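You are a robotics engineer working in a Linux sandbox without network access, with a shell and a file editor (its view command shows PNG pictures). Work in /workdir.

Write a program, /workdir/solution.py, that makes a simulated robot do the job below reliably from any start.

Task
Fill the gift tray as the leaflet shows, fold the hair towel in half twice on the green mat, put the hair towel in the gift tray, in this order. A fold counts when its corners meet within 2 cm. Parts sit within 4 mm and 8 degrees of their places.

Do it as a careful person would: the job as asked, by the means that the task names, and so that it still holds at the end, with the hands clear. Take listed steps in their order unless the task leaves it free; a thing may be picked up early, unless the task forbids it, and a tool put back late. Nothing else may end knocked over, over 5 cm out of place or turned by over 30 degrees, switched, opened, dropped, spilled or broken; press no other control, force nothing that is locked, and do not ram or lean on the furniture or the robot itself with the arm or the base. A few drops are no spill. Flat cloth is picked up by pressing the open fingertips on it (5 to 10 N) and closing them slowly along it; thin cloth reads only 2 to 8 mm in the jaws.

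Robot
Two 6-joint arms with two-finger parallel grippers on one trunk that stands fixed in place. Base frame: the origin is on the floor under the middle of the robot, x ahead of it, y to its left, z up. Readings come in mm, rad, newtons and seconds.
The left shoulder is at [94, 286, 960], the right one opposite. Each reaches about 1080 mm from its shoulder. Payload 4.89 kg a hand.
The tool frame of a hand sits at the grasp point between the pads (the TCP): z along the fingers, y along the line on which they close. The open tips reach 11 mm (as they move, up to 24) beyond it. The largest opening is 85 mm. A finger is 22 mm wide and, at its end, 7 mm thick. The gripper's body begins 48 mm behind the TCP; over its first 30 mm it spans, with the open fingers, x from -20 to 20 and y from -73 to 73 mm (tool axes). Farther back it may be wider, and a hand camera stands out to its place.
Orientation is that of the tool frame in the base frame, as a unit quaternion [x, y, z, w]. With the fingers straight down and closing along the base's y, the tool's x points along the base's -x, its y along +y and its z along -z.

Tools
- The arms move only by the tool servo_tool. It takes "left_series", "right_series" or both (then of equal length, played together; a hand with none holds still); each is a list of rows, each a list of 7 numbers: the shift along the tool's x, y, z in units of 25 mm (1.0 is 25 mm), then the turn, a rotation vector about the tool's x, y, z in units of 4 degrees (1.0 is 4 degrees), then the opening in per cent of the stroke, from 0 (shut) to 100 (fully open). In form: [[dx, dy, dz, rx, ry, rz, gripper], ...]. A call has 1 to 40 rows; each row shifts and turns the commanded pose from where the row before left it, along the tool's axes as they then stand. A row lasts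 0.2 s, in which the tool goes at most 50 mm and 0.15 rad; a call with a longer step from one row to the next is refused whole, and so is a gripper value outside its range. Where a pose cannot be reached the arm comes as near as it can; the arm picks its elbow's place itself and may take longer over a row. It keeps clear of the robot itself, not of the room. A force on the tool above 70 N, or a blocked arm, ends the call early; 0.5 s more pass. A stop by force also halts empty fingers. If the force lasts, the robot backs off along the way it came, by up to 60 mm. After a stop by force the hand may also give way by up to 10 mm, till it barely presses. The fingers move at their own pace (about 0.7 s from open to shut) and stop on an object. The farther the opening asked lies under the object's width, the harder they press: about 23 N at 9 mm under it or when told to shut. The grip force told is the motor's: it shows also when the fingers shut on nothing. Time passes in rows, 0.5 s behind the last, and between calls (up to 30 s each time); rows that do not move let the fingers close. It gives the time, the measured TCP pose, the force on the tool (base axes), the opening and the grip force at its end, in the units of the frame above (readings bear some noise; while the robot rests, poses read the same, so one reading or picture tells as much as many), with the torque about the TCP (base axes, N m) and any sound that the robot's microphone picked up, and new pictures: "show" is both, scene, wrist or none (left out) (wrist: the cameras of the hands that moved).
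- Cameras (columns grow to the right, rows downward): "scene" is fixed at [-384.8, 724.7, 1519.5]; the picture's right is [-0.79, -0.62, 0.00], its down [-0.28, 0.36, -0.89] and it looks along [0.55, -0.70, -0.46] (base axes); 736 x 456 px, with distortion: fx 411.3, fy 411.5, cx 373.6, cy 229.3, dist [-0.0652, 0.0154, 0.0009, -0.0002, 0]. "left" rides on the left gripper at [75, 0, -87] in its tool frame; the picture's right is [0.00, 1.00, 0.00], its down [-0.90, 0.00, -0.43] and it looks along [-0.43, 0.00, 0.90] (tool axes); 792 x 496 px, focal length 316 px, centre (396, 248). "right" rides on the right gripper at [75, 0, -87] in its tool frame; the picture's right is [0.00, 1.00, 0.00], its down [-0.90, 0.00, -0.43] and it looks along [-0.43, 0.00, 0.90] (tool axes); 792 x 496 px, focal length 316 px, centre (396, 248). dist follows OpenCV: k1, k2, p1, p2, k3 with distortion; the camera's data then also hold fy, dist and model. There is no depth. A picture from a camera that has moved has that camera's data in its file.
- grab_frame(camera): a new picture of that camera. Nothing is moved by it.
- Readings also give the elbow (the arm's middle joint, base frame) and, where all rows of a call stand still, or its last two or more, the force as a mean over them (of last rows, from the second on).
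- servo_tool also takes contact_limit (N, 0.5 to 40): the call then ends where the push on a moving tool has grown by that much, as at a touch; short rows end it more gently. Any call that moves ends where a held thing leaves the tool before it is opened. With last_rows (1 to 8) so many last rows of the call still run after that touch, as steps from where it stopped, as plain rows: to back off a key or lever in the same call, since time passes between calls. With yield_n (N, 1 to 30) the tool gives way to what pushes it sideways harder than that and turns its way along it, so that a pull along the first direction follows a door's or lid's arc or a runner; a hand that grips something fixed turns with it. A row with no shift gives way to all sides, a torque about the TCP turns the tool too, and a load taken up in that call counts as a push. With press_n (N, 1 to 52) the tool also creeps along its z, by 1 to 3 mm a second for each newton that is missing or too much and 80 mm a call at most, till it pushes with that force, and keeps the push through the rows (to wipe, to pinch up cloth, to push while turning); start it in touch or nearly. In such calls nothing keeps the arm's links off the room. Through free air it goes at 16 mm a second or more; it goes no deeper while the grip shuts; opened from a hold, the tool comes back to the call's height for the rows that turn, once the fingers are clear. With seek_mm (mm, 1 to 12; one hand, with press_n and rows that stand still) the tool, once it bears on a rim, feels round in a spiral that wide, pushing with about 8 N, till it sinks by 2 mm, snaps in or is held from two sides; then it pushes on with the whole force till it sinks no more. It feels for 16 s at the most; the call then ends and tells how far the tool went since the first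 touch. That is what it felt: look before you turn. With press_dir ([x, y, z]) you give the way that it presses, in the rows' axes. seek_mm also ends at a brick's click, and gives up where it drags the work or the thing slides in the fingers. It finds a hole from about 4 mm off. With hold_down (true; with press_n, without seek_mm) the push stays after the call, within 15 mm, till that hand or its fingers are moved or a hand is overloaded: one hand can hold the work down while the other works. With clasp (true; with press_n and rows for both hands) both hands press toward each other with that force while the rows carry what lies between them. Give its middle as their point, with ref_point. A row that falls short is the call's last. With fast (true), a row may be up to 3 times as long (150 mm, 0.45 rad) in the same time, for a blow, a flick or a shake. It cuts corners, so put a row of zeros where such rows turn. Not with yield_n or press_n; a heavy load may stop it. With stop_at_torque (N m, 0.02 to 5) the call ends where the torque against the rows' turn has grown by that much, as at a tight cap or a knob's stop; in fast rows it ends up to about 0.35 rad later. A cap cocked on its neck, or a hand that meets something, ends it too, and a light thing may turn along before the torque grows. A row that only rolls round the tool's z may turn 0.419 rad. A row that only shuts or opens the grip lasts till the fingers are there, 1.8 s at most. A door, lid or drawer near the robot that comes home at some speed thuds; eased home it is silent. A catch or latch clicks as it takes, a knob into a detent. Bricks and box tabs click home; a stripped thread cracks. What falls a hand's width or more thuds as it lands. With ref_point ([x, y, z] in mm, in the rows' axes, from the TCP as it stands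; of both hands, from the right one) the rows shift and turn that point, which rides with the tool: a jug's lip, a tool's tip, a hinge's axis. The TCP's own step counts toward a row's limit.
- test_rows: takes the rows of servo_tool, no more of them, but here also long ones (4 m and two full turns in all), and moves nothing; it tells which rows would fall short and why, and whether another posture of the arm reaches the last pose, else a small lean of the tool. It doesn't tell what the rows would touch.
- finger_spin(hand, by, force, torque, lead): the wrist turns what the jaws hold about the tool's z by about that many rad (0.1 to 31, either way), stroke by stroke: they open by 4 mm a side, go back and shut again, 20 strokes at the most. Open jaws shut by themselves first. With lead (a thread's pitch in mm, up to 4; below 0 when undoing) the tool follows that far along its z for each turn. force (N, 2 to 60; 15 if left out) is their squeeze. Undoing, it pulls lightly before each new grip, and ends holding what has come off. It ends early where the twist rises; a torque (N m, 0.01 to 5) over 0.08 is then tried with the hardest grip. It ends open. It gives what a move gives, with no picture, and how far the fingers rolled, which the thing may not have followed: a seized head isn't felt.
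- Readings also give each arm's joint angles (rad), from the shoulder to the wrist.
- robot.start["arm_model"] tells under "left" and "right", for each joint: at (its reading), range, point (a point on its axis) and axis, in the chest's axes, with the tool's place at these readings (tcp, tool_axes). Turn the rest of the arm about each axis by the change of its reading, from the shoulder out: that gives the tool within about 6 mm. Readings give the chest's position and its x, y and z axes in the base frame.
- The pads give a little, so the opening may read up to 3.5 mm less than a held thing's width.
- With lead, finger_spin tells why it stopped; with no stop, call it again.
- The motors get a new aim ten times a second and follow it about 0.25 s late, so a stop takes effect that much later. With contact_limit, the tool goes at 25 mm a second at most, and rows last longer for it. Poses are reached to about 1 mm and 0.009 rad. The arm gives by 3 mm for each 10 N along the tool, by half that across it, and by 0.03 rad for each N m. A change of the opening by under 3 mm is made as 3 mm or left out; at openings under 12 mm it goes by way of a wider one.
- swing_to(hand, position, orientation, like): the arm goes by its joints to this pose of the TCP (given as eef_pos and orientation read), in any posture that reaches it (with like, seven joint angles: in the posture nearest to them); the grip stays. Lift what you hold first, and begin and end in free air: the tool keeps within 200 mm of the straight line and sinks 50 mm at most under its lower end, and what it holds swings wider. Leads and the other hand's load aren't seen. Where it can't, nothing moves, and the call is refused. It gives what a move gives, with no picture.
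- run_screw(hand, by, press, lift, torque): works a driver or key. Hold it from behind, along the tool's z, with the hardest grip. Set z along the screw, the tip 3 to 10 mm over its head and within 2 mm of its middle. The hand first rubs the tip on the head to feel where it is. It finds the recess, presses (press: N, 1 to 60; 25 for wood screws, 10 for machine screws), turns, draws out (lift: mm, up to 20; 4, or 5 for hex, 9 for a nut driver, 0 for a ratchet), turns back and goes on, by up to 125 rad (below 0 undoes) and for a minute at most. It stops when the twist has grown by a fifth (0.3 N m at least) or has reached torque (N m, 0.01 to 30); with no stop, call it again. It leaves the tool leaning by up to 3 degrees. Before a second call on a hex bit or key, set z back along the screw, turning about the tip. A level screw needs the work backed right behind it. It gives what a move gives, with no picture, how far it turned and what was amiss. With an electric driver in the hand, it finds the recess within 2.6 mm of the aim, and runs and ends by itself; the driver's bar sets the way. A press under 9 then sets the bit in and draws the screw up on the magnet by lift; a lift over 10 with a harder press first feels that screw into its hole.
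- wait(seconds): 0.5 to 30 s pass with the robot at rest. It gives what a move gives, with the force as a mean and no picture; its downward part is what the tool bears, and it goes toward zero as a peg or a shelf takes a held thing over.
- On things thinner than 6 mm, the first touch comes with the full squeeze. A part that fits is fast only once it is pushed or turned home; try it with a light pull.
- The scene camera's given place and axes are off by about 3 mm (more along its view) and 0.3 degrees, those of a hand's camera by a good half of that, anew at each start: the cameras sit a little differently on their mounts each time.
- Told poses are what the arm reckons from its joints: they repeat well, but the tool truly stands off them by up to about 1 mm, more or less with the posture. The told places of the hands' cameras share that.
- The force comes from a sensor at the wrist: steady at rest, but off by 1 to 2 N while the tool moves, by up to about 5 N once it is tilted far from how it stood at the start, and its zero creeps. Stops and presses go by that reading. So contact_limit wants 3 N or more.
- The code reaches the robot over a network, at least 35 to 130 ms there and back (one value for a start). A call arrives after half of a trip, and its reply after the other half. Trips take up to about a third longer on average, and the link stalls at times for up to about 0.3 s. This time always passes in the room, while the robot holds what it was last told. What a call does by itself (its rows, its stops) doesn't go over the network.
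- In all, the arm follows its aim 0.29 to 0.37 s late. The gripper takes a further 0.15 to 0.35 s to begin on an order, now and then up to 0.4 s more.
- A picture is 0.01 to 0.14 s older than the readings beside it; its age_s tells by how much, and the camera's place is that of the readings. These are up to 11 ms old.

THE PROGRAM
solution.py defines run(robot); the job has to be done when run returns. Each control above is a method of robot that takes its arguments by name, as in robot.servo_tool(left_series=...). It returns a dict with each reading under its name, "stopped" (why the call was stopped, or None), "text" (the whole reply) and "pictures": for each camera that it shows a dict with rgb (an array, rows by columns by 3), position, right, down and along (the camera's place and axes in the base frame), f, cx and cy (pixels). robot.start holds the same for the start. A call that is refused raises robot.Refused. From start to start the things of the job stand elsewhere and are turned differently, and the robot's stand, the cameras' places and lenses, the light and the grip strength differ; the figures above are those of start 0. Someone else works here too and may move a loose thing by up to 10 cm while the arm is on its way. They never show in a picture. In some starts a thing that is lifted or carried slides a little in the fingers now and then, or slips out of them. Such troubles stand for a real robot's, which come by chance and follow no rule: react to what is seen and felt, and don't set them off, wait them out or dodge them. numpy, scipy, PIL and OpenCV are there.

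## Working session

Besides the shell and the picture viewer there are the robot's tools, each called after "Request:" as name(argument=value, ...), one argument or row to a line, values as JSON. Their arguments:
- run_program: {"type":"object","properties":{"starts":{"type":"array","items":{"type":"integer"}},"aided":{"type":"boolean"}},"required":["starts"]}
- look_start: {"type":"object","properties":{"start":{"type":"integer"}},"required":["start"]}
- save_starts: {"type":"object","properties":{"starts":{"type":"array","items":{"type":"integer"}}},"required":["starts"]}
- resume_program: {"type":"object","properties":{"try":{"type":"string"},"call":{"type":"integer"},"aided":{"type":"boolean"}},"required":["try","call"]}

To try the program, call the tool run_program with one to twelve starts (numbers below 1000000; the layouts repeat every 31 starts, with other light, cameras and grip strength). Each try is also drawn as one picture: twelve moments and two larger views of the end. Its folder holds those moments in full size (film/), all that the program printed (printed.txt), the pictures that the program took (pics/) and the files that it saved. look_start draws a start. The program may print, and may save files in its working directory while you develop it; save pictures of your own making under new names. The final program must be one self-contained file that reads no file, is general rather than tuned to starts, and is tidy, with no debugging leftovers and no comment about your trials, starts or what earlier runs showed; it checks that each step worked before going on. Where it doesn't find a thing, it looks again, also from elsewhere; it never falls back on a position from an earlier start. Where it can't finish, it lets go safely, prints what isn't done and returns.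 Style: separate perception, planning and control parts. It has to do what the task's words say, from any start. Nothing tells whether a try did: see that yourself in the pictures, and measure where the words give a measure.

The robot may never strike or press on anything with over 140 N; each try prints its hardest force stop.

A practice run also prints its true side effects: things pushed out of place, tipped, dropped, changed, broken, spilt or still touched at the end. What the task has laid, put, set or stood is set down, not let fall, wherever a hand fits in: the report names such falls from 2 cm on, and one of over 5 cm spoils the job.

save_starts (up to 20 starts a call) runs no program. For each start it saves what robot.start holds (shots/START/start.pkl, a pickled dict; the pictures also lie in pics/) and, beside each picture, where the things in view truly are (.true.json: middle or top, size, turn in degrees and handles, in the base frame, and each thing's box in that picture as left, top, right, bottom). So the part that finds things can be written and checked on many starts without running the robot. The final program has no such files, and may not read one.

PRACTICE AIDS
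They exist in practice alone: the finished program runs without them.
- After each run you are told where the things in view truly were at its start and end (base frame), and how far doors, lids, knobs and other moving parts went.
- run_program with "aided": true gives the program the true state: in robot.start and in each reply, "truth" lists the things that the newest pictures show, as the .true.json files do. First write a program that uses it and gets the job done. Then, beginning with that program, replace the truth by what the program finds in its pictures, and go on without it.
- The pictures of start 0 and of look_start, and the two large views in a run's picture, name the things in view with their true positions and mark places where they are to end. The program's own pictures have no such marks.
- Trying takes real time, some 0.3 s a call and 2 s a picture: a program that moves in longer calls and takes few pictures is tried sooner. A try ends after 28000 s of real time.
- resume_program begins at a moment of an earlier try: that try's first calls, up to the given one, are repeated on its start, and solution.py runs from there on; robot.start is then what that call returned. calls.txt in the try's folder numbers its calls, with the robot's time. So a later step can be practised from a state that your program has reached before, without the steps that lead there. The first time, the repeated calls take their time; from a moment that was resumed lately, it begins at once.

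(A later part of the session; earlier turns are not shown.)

View /workdir/view/a.png

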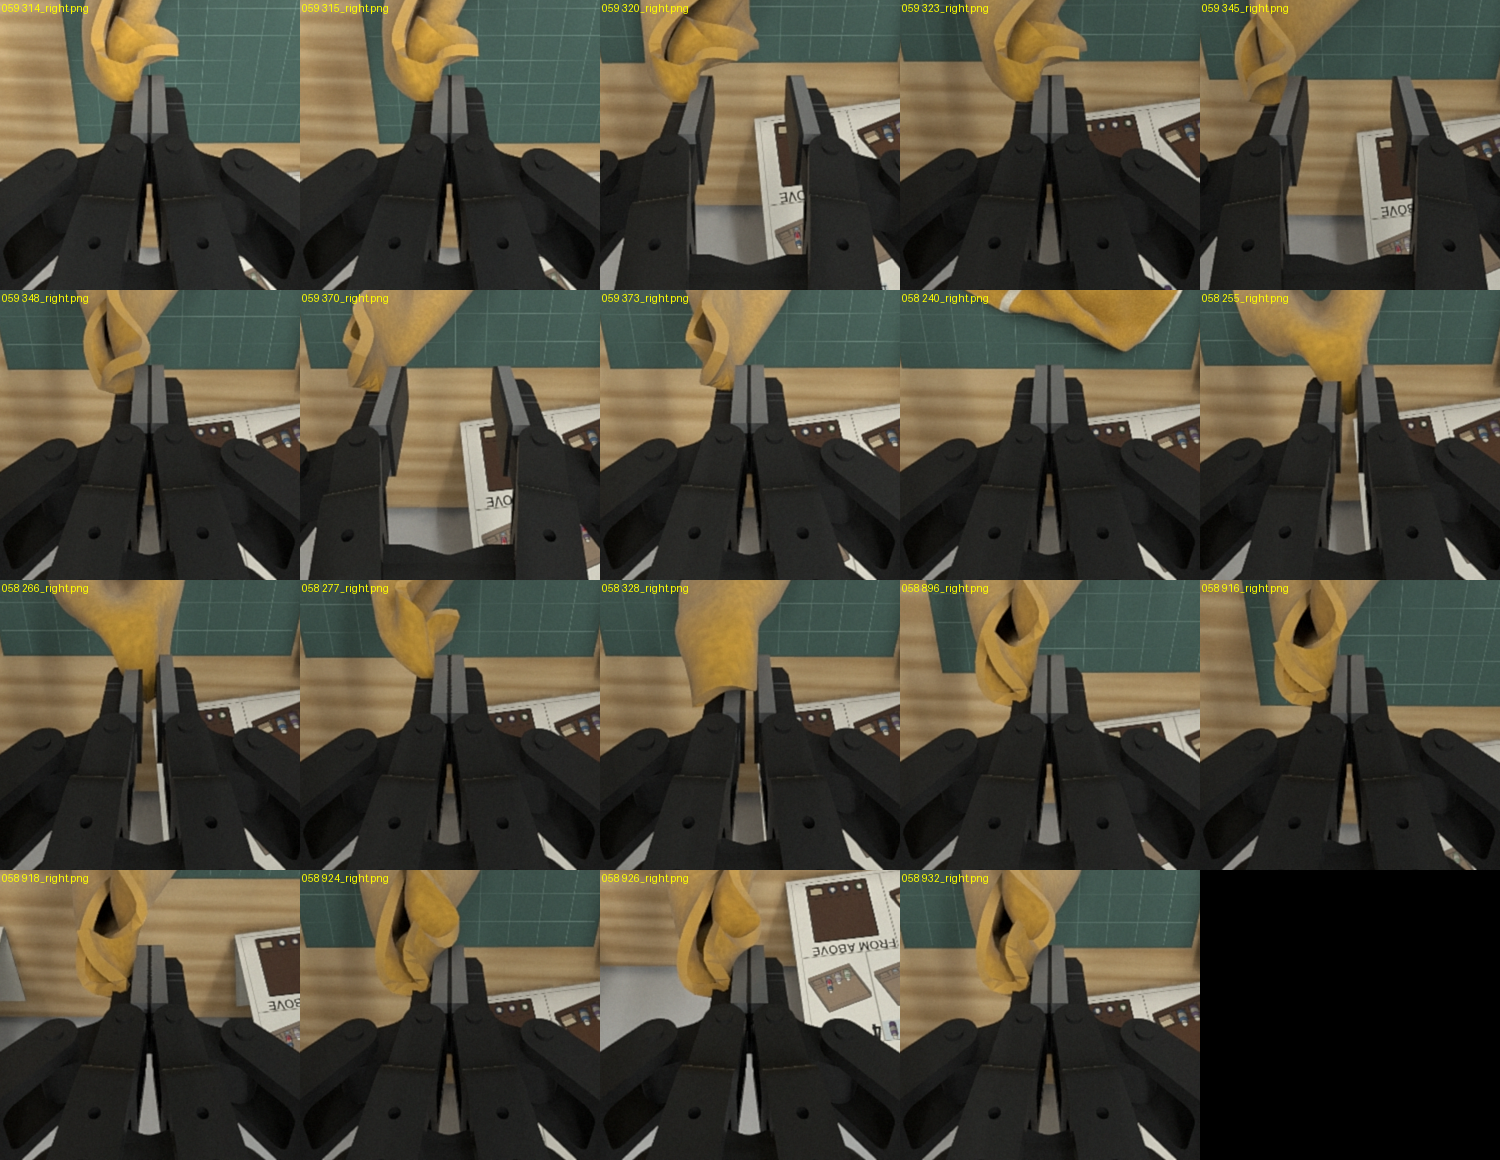

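```bash
cd /workdir && cp solution.py /tmp/solution_debug_x8.py && cp final_058.py solution.py && wc -l solution.py && ls && ls src dev
```

```text
1996 solution.py
__pycache__
bay.pkl
dev
final_058.py
flat.pkl
fold1.pkl
fold2.pkl
pics
runs
shots
solution.py
src
src_v1
src_v2
src_v3
src_v4
src_v5
src_v6
start0
view
dev:
b.sh
bv.sh
cfg.py
crop.py
dry.py
dry4.py
e1.py
e10.py
e11.py
e12.py
e13.py
e14.py
e15.py
e16.py
e2.py
e3.py
e4.py
e5.py
e6.py
e7.py
e8.py
e9.py
fake.py
final.py
fitcoll.py
fitcoll2.py
fitcoll3.py
geo.py
heaps.py
last.sh
lib0.py
load.py
mk.sh
mkres.py
mkv.sh
model.py
mont.py
mont2.py
names.py
note.py
p1_base.py
p2_control.py
pics.sh
res.py
sub.py
summ.py
t2.py
t_close.py
t_col.py
t_cor.py
t_cor2.py
t_cor3.py
t_cor4.py
t_dec.py
t_drop.py
t_drop2.py
t_drop3.py
t_edge.py
t_end.py
t_f1.py
t_f2.py
t_fall.py
t_fov.py
t_heap.py
t_held.py
t_hem.py
t_iv.py
t_kin.py
t_layout.py
t_len.py
t_pre.py
t_reach.py
t_ret.py
t_ret2.py
t_rim.py
t_rim2.py
t_run.py
t_sliver.py
t_soap.py
t_soap2.py
t_soap3.py
t_soap4.py
t_sp.py
t_st.py
t_st2.py
t_stow.py
t_stow2.py
t_stow3.py
t_strip.py
t_unhook.py
t_wall.py
truth.py
x1.py
x2.py
x3.py
x4.py
x4head.py
x5.py
x6.py
x7.py
x8.py
x_cloth.py
x_common.py

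src:
a_base.py
b_see.py
c_cloth.py
d_plan.py
d_plan2.py
e_control.py
f_tray.py
g_towel.py
h_run.py
```

```bash
cd /workdir && diff -ru src_v6 src | head -500
```

```text
diff -ru src_v6/c_cloth.py src/c_cloth.py
--- src_v6/c_cloth.py	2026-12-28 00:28:17.442312514 +0000
+++ src/c_cloth.py	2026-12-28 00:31:54.930791614 +0000
@@ -149,6 +149,15 @@
         return Sheet(corners, rounded, hem_left) if rounded < 25 and astray < 24 else None
 
 
+def stirring(first, second):
+    """The share of the picture just beyond the fingertips that differs between two pictures from one pose."""
+    row, column = int(first["cy"]), int(first["cx"])
+    a, b = (cv2.GaussianBlur(np.log(np.float32(picture["rgb"][row - 110:row + 12, column - 130:column + 130]) + 10),
+                             (0, 0), 3) for picture in (first, second))
+    note(f' st{(np.abs(a - b - np.median(a - b)).max(-1) > 0.25).mean():.2f}', end='')
+    return float((np.abs(a - b - np.median(a - b)).max(-1) > 0.25).mean())
+
+
 def stripe_showing(view, spine):
     """How many mm of the white stripe have come up over the fold along a frame's u; None if that is out of view."""
     plan = view.plan(spine, (64, 90), MAT_TOP + 18, 0.4)
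diff -ru src_v6/d_plan2.py src/d_plan2.py
--- src_v6/d_plan2.py	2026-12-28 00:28:17.442947145 +0000
+++ src/d_plan2.py	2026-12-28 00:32:25.701127603 +0000
@@ -122,10 +122,10 @@
     return None
 
 
-def lengthwise_ways(room, sheet, strip, hand):
+def lengthwise_ways(room, sheet, strip, hand, askew):
     """A hand's workable ways from the middle of a short edge up, and down again to leave a strip; the easiest first.
 
-    The pinch is made askew. That shifts one half along the other by half of what the second fold takes back.
+    The pinch is made some degrees askew. That shifts one half along the other, against what the second fold does.
     """
     start = sheet.frame.facing(unit(strip.u - [0.5, 0]) if abs(strip.u @ sheet.frame.u) < 0.5 else strip.u)
     across, along = start.local((sheet.corners[2:] if hand == "left" else sheet.corners[:2]).mean(0))
@@ -144,7 +144,7 @@
 
     def pose(stage, share, first, last, about):
         frame, height, roll, skew = stage
-        yaw = frame.yaw + (skew * 17 - side * 90) * DEG
+        yaw = frame.yaw + (skew * askew - side * 90) * DEG
         tilt = np.interp(roll, (14, 25 if turning else 38), (first, last)) * DEG
         axes = swing(frame.u, share * roll * DEG) @ swing(heading(yaw), tilt) @ tool_axes(yaw + about * DEG)
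         return fingertips(frame.point(across + 5.5 - 6 * share, along - 28 * side + slack * (roll > 0)), height, axes)
@@ -176,11 +176,11 @@
     return sorted(places, key=lambda place: place[0])
 
 
-def plan_lengthwise_fold(room, sheet):
+def plan_lengthwise_fold(room, sheet, askew):
     """Both hands' ways and the frame of the strip that they leave, or None."""
     best = (np.inf, None)
     for trouble, strip in strip_places(room, sheet)[:12]:
-        options = [itertools.islice(lengthwise_ways(room, sheet, strip, hand), 3) for hand in HANDS]
+        options = [itertools.islice(lengthwise_ways(room, sheet, strip, hand, askew), 3) for hand in HANDS]
         for left, right in itertools.product(*options) if trouble < best[0] else []:
             ways, awkward = {"left": left[1], "right": right[1]}, trouble + left[0] + right[0]
             if awkward < best[0] and room.allows_legs(descents({h: way[0] for h, way in ways.items()}), ways):
@@ -328,6 +328,24 @@
     return None
 
 
+def plan_unhooking(room, hand, start, place):
+    """For a towel that is hooked on a finger: the way that trails it, the other hand's grip on it, and the way out."""
+    options = itertools.product((35, 15), (0, -40, 40), (0, -80, 80, 130), (0, 20, 35), (0, 90, -90), (0, 90))
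+    for lean, slant, shift, reach, turned, across in options:
+        line = place.moved(0, shift, SIDE[hand] * (90 + slant) * DEG)
+        outward = {h: swing(room.outward(h, line.o), reach * DEG) for h in HANDS}
+        axes = swing(-line.u, lean * DEG) @ outward[hand] @ tool_axes(place.yaw + turned * DEG)
+        way = [start, fingertips(line.point(-140, 0), 420, axes), fingertips(line.point(140, 0), 25, axes)]
+        out = way[-1].shifted(-250 * axes[:, 2])
+        axes = swing(line.u, 15 * DEG) @ outward[other_hand(hand)] @ tool_axes(place.yaw + across * DEG)
+        grip = fingertips(line.point(-40, 0), 2, axes, PINCH)
+        holding = {other_hand(hand): [grip.raised(SAFE), pressed(grip), pressed(grip)], hand: [way[-1], way[-1], out]}
+        if room.has_footing(grip) and room.allows_legs(holding) and room.allows_legs({hand: way}):
+            note(f' unhook {hand[0]}{lean},{slant},{shift},{reach},{turned},{across}', end='')
+            return way, grip, out
+    raise Setback("the towel hangs from the fingers")
+
+
 def plan_fetching(room, cloth, place, missed):
     """A hand and a grip, at a corner if it can be, from which it can trail the towel on to a place."""
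     spots = sorted(cloth.inner_spots(), key=lambda spot: sum(length(spot - xy) < 40 for xy in missed))
diff -ru src_v6/e_control.py src/e_control.py
--- src_v6/e_control.py	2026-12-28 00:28:17.442576255 +0000
+++ src/e_control.py	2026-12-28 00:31:54.935709638 +0000
@@ -23,9 +23,11 @@
     def force(self, hand):
         return np.array(self.reply[hand + "_wrist_force"], float)
 
+    def picture(self, hand):
+        return grab(self, hand)["pictures"][hand]
+
     def view(self, hand):
-        picture = grab(self, hand)["pictures"][hand]
-        settings = picture, self.opening(hand), self.pose(hand).R @ self.camera_error[hand]
+        settings = self.picture(hand), self.opening(hand), self.pose(hand).R @ self.camera_error[hand]
         if self.gains.get(hand) is None and self.room.mat is not None:
             self.gains[hand] = white_balance(View(*settings), self.room.mat)
         return View(*settings, self.gains.get(hand))
@@ -122,13 +124,16 @@
                 self.set_jaws({hand: max(self.opening(hand) + 12, 35)})
                 self.withdraw(hand)
 
-    def look(self, target, height, yaws, hands=HANDS, slants=(0, 10, 20, 30, 40), lead=12.0, jaws=None):
-        """A view of a point on the table, as straight from above as the arms allow."""
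+    def face(self, target, height, yaws, hands=HANDS, slants=(0, 10, 20, 30, 40), lead=12.0, jaws=None):
+        """Bring a camera as straight above a point on the table as the arms allow; the hand that bears it."""
         choices = [{h: viewpoint(target, height, yaw, toward, slant * DEG, lead * DEG)}
                    for slant in slants for h in self.room.nearest(target, hands) for yaw in yaws
                    for toward in (heading(yaw), self.room.outward(h, target))]
         hand, = self.travel(choices, jaws)
-        return self.view(hand)
+        return hand
+
+    def look(self, *where, **how):
+        return self.view(self.face(*where, **how))
 
     def look_around(self, target, height):
         """Views of a point on the table that slant in from three sides."""
diff -ru src_v6/g_towel.py src/g_towel.py
--- src_v6/g_towel.py	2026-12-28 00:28:17.442831425 +0000
+++ src/g_towel.py	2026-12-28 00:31:54.940227501 +0000
@@ -21,7 +21,7 @@
         self.held, self.missed = [], []
         self.share = 0.0  # of the towel's face that showed before it was last spread
         self.stage = 0  # the number of folds made; 3 once the towel is in the tray
-        self.rejected = 0  # folds that were found untrue
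+        self.rejected = [0] * 4  # how often the folds were found untrue at each stage
         self.fruitless = 0  # grows with the steps that have led to no fold
 
     def finish(self):
@@ -71,10 +71,10 @@
         sights = [room.tray.o, room.mat.point(0, -150), room.mat.point(0, 150), room.mat.o]
         for attempt, sight in enumerate(sights):
             watchers = [self.watcher] if length(target - self.place.o) < 250 else HANDS
-            views.append(hands.look(target, self.LOOK_HEIGHT + 20 * attempt, [bearing(self.away), 0.0], watchers,
-                                    slants=(10, 17, 24, 32, 40), lead=10.0, jaws=dict.fromkeys(HANDS, 0.0)))
-            if any(hands.holds_cloth(h) for h in HANDS):
-                raise Setback("the towel hangs from the fingers")
+            hand = hands.face(target, self.LOOK_HEIGHT + 20 * attempt, [bearing(self.away), 0.0], watchers,
+                              slants=(10, 17, 24, 32, 40), lead=10.0)
+            self.shut_fingers()
+            views.append(hands.view(hand))
             cloth = Cloth(views, room.mat, room.tray)
             if cloth.found and cloth.hidden.mean() < 0.01:
                 break
@@ -84,13 +84,24 @@
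         self.expected = cloth.centre
         return cloth
 
+    def shut_fingers(self):
+        """Shut any open fingers. A towel that has stayed on one of them moves with it, and is taken off."""
+        hands = self.hands
+        before = {hand: hands.picture(hand) for hand in HANDS if hands.jaws[hand] > 0}
+        if before:
+            hands.set_jaws(dict.fromkeys(before, 0.0), rest=3)
+        for hand, picture in before.items():
+            if hands.holds_cloth(hand) or stirring(picture, hands.picture(hand)) > 0.06:
+                self.unhook(hand)
+                raise Setback("the towel had caught on a finger")
+
     def look_closely(self, xy):
         return self.hands.look(xy, self.CLOSE_HEIGHT, bearing(self.away) + np.array([0, 90, -90, 180]) * DEG, lead=8.0)
 
     def is_neat(self, sheet, stage):
         """Whether the towel lies flat and the folds made so far are true, as seen from close above."""
-        leeway = 0.5 * self.rejected
-        neat = sheet.rounded < (13, 10, 14, 14)[stage] + 4 * leeway
+        leeway = 0.5 * sum(self.rejected)
+        neat = sheet.rounded < (13, 10, 15, 18)[stage] + 4 * leeway
         neat &= stage < 2 or sheet.sides[2] < TOWEL_LENGTH / 2 + 11 + leeway
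         if neat and stage > 0:
             name, open_corners, z, limit = self.CHECKS[stage]
@@ -99,7 +110,7 @@
             print(f"{name}: the towel's edges are {gap:.0f} mm apart at its corners.")
             neat = gap < limit + leeway
         note('' if neat else ' REJECT', end='')
-        self.rejected += stage > 0 and not neat
+        self.rejected[stage] += stage > 0 and not neat
         return neat
 
     def take(self, grips, height, openings, lean=(0.0, 0.0)):
@@ -176,7 +187,7 @@
     def fold_lengthwise(self, sheet):
         """Lift the towel by its long middle line, so that the halves hang together, and lay them down."""
         hands = self.hands
-        plan = plan_lengthwise_fold(self.room, sheet)
+        plan = plan_lengthwise_fold(self.room, sheet, max(17 - 3 * self.rejected[1], 8))
         if plan is None:
             return False
         ways, strip = plan
@@ -277,6 +288,21 @@
         self.held, self.share = [], 0.0
         self.put_down(hand, plan_trailing(self.room, hand, grip, self.place))
 
+    def unhook(self, hand):
+        """Trail the towel on to the mat, hold it there with the other hand, and draw the caught finger out of it."""
+        hands, helper = self.hands, other_hand(hand)
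+        way, grip, out = plan_unhooking(self.room, hand, hands.aim[hand], self.place)
+        hands.travel([{hand: way[1]}])
+        hands.move({hand: way[2:]}, 150, eased=True)
+        hands.set_jaws({hand: 30})
+        self.expected, self.away, self.held = self.place.o, self.place.u, []
+        tracks = self.room.route(hands.aim, {helper: grip.raised(TABLE + 100)})
+        if tracks and hands.play(tracks, {helper: PINCH}):
+            hands.feel(helper, pressed(grip), 4)
+            hands.pinch(helper, (0.0, 0.0))
+            note_held(self, 'pinned')
+            hands.move({hand: [out]}, 60)
+
     def put_down(self, hand, way):
         self.expected, self.away = self.place.o, self.place.u
         self.hands.move({hand: way}, 150, eased=True)
```

```bash
cd /workdir && cat dev/x8.py && cat dev/mont2.py && ls runs | tail -20 && awk 'NR>=925 && NR<=975' runs/058_start1003/calls.txt | cut -c1-160
```

```text
MODEL = {'left': {'at': [-0.12619, 0.12531, 0.0, 1.60448, 1.73049, 1.57132, -0.12671], 'range': [[-2.96706, 2.96706], [-1.65806, 1.95477], [0.0, 0.0], [0.03491, 2.86234], [-1.15192, 4.76475], [-2.96706, 2.96706], [-3.05433, 3.05433]], 'point': [[60.0, 420.0, 0.0], [77.4, 283.1, 0.0], [77.4, 283.1, 0.0], [113.6, 419.7, 421.7], [497.6, 468.4, 359.6], [513.6, 342.5, 359.6], [612.8, 355.1, 259.6]], 'axis': [[0.0, 0.0, -1.0], [-0.1258, 0.9921, 0.0], [0.0, 0.0, 0.0], [-0.1258, 0.9921, 0.0], [0.1258, -0.9921, 0.0], [0.9921, 0.1258, 0.0005], [-0.0004, -0.0005, 1.0]], 'slides': [False, False, False, False, False, False, False], 'tcp': [612.9, 355.2, 117.6], 'tool_axes': [[-1.0, 0.0005, -0.0004], [0.0005, 1.0, 0.0005], [0.0004, 0.0005, -1.0]]}, 'right': {'at': [0.04887, 0.20525, 0.0, 1.56312, 1.76872, 1.56992, 0.04957], 'range': [[-2.96706, 2.96706], [-1.65806,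 1.95477], [0.0, 0.0], [0.03491, 2.86234], [-1.15192, 4.76475], [-2.96706, 2.96706], [-3.05433, 3.05433]], 'point': [[60.0, -420.0, 0.0], [53.3, -282.2, 0.0], [53.3, -282.2, 0.0], [146.2, -408.8, 416.1], [530.1, -390.0, 339.2], [523.9, -263.1, 339.2], [623.8, -258.2, 239.2]], 'axis': [[0.0, 0.0, 1.0], [-0.0489, 0.9988, 0.0], [0.0, 0.0, 0.0], [-0.0489, 0.9988, 0.0], [0.0489, -0.9988, 0.0], [-0.9988, -0.0489, -0.0004], [0.0004, 0.0008, -1.0]], 'slides': [False, False, False, False, False, False, False], 'tcp': [623.8, -258.1, 97.1], 'tool_axes': [[-1.0, 0.0007, -0.0004], [0.0007, 1.0, 0.0008], [0.0004, 0.0008, -1.0]]}}
def tc(robot):
    t = [t for t in robot.grab_frame(camera='scene')['truth'] if 'towel' in t['name']]
    return t and t[0]['own_corners']
def run(robot):
    st = {**robot.grab_frame(camera='right'), **robot.wait(seconds=0.5)}; st['arm_model'] = MODEL
    class R:
        start = st
        def __getattr__(s, k): return getattr(robot, k)
    room = Room(st); hands = Hands(R(), room); room.mat = Frame(np.array([825., -205]), 0.); room.tray = room.mat.moved(55, 390); room.filled = True
    hands.jaws = dict.fromkeys(HANDS, 0.0); f = Folder(hands, Bench(hands)); hands.set_jaws(dict.fromkeys(HANDS, 30))
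    _move = hands.move
    def move(ways, speed=240., *a, **k):
        if speed != 60: return _move(ways, speed, *a, **k)
        (h, (out,)), = ways.items(); s = hands.aim[h]
        for share in np.linspace(0, 1, 7)[1:]:
            _move({h: [s.toward(out, share)]}, 60); print('', hands.force(h).round().tolist(), hands.opening(other_hand(h)), end='')
    hands.move = move
    for k in range(3):
        try: f.step()
        except Setback as e: print('Setback', e); f.lay_back()
        print(tc(robot))
"""mont2.py RUN t0 t1 [cols] [every]: hand pictures of a time span"""
import re,glob,os,sys
from PIL import Image,ImageDraw
d='runs/'+sys.argv[1]; t0,t1=map(float,sys.argv[2:4]); n=int(sys.argv[4]) if sys.argv[4:] else 6; ev=int(sys.argv[5]) if sys.argv[5:] else 1
T={int(l.split()[0]):float(l.split()[1]) for l in open(d+'/calls.txt')}
num=lambda f:int(os.path.basename(f).split('_')[0])
fs=sorted(glob.glob(d+'/pics/*_left.png')+glob.glob(d+'/pics/*_right.png'),key=num)
sel=[f for f in fs if t0<T.get(num(f),0)<t1][::ev][:48]
W=1500//n; H=W*496//792
im=Image.new('RGB',(W*n,H*((len(sel)+n-1)//n)))
for k,f in enumerate(sel):
    a=Image.open(f).convert('RGB').resize((W,H)); ImageDraw.Draw(a).text((2,2),f'{os.path.basename(f)[:-4]} {T[num(f)]:.0f}s',fill='yellow'); im.paste(a,(k%n*W,k//n*H))
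if os.path.exists('view/a.png'): os.remove('view/a.png')
im.save('view/a.png'); print(len(sel))
057_start947
057_start948
057_start954
057_start964
057_start978
057_start979
057_start985
058_start1000
058_start1001
058_start1002
058_start1003
058_start1004
058_start1005
058_start1006
058_start1007
058_start1008
058_start1009
058_start1010
058_start1011
059_start1003
925 2311.0 s servo_tool
926 2311.2 s grab_frame
927 2316.6 s servo_tool
928 2319.4 s servo_tool
929 2322.2 s servo_tool
930 2331.6 s servo_tool
931 2337.4 s servo_tool
932 2339.7 s servo_tool
933 2342.7 s servo_tool
934 2346.4 s servo_tool
935 2349.4 s servo_tool
936 2353.8 s servo_tool
937 2356.4 s servo_tool
938 2358.0 s servo_tool
939 2361.5 s servo_tool
940 2361.6 s grab_frame
941 2363.8 s servo_tool
942 2363.9 s grab_frame
943 2369.4 s servo_tool
944 2372.3 s servo_tool
945 2375.2 s servo_tool
946 2385.0 s servo_tool
947 2395.0 s servo_tool
948 2397.1 s servo_tool
949 2400.3 s servo_tool
950 2401.8 s servo_tool
951 2404.2 s servo_tool
952 2406.1 s servo_tool
953 2409.5 s servo_tool
954 2417.1 s servo_tool
955 2419.1 s servo_tool
956 2420.9 s servo_tool
957 2422.2 s servo_tool
958 2423.2 s servo_tool
959 2426.6 s servo_tool
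960 2430.1 s servo_tool
961 2430.2 s grab_frame
962 2434.9 s servo_tool
963 2437.7 s servo_tool
964 2440.3 s servo_tool
965 2444.3 s servo_tool
966 2446.9 s servo_tool
967 2448.1 s servo_tool
968 2449.3 s servo_tool
969 2451.2 s servo_tool
970 2460.6 s servo_tool
971 2466.0 s servo_tool
972 2469.0 s servo_tool
973 2472.0 s servo_tool
974 2476.0 s servo_tool
975 2478.4 s servo_tool
```

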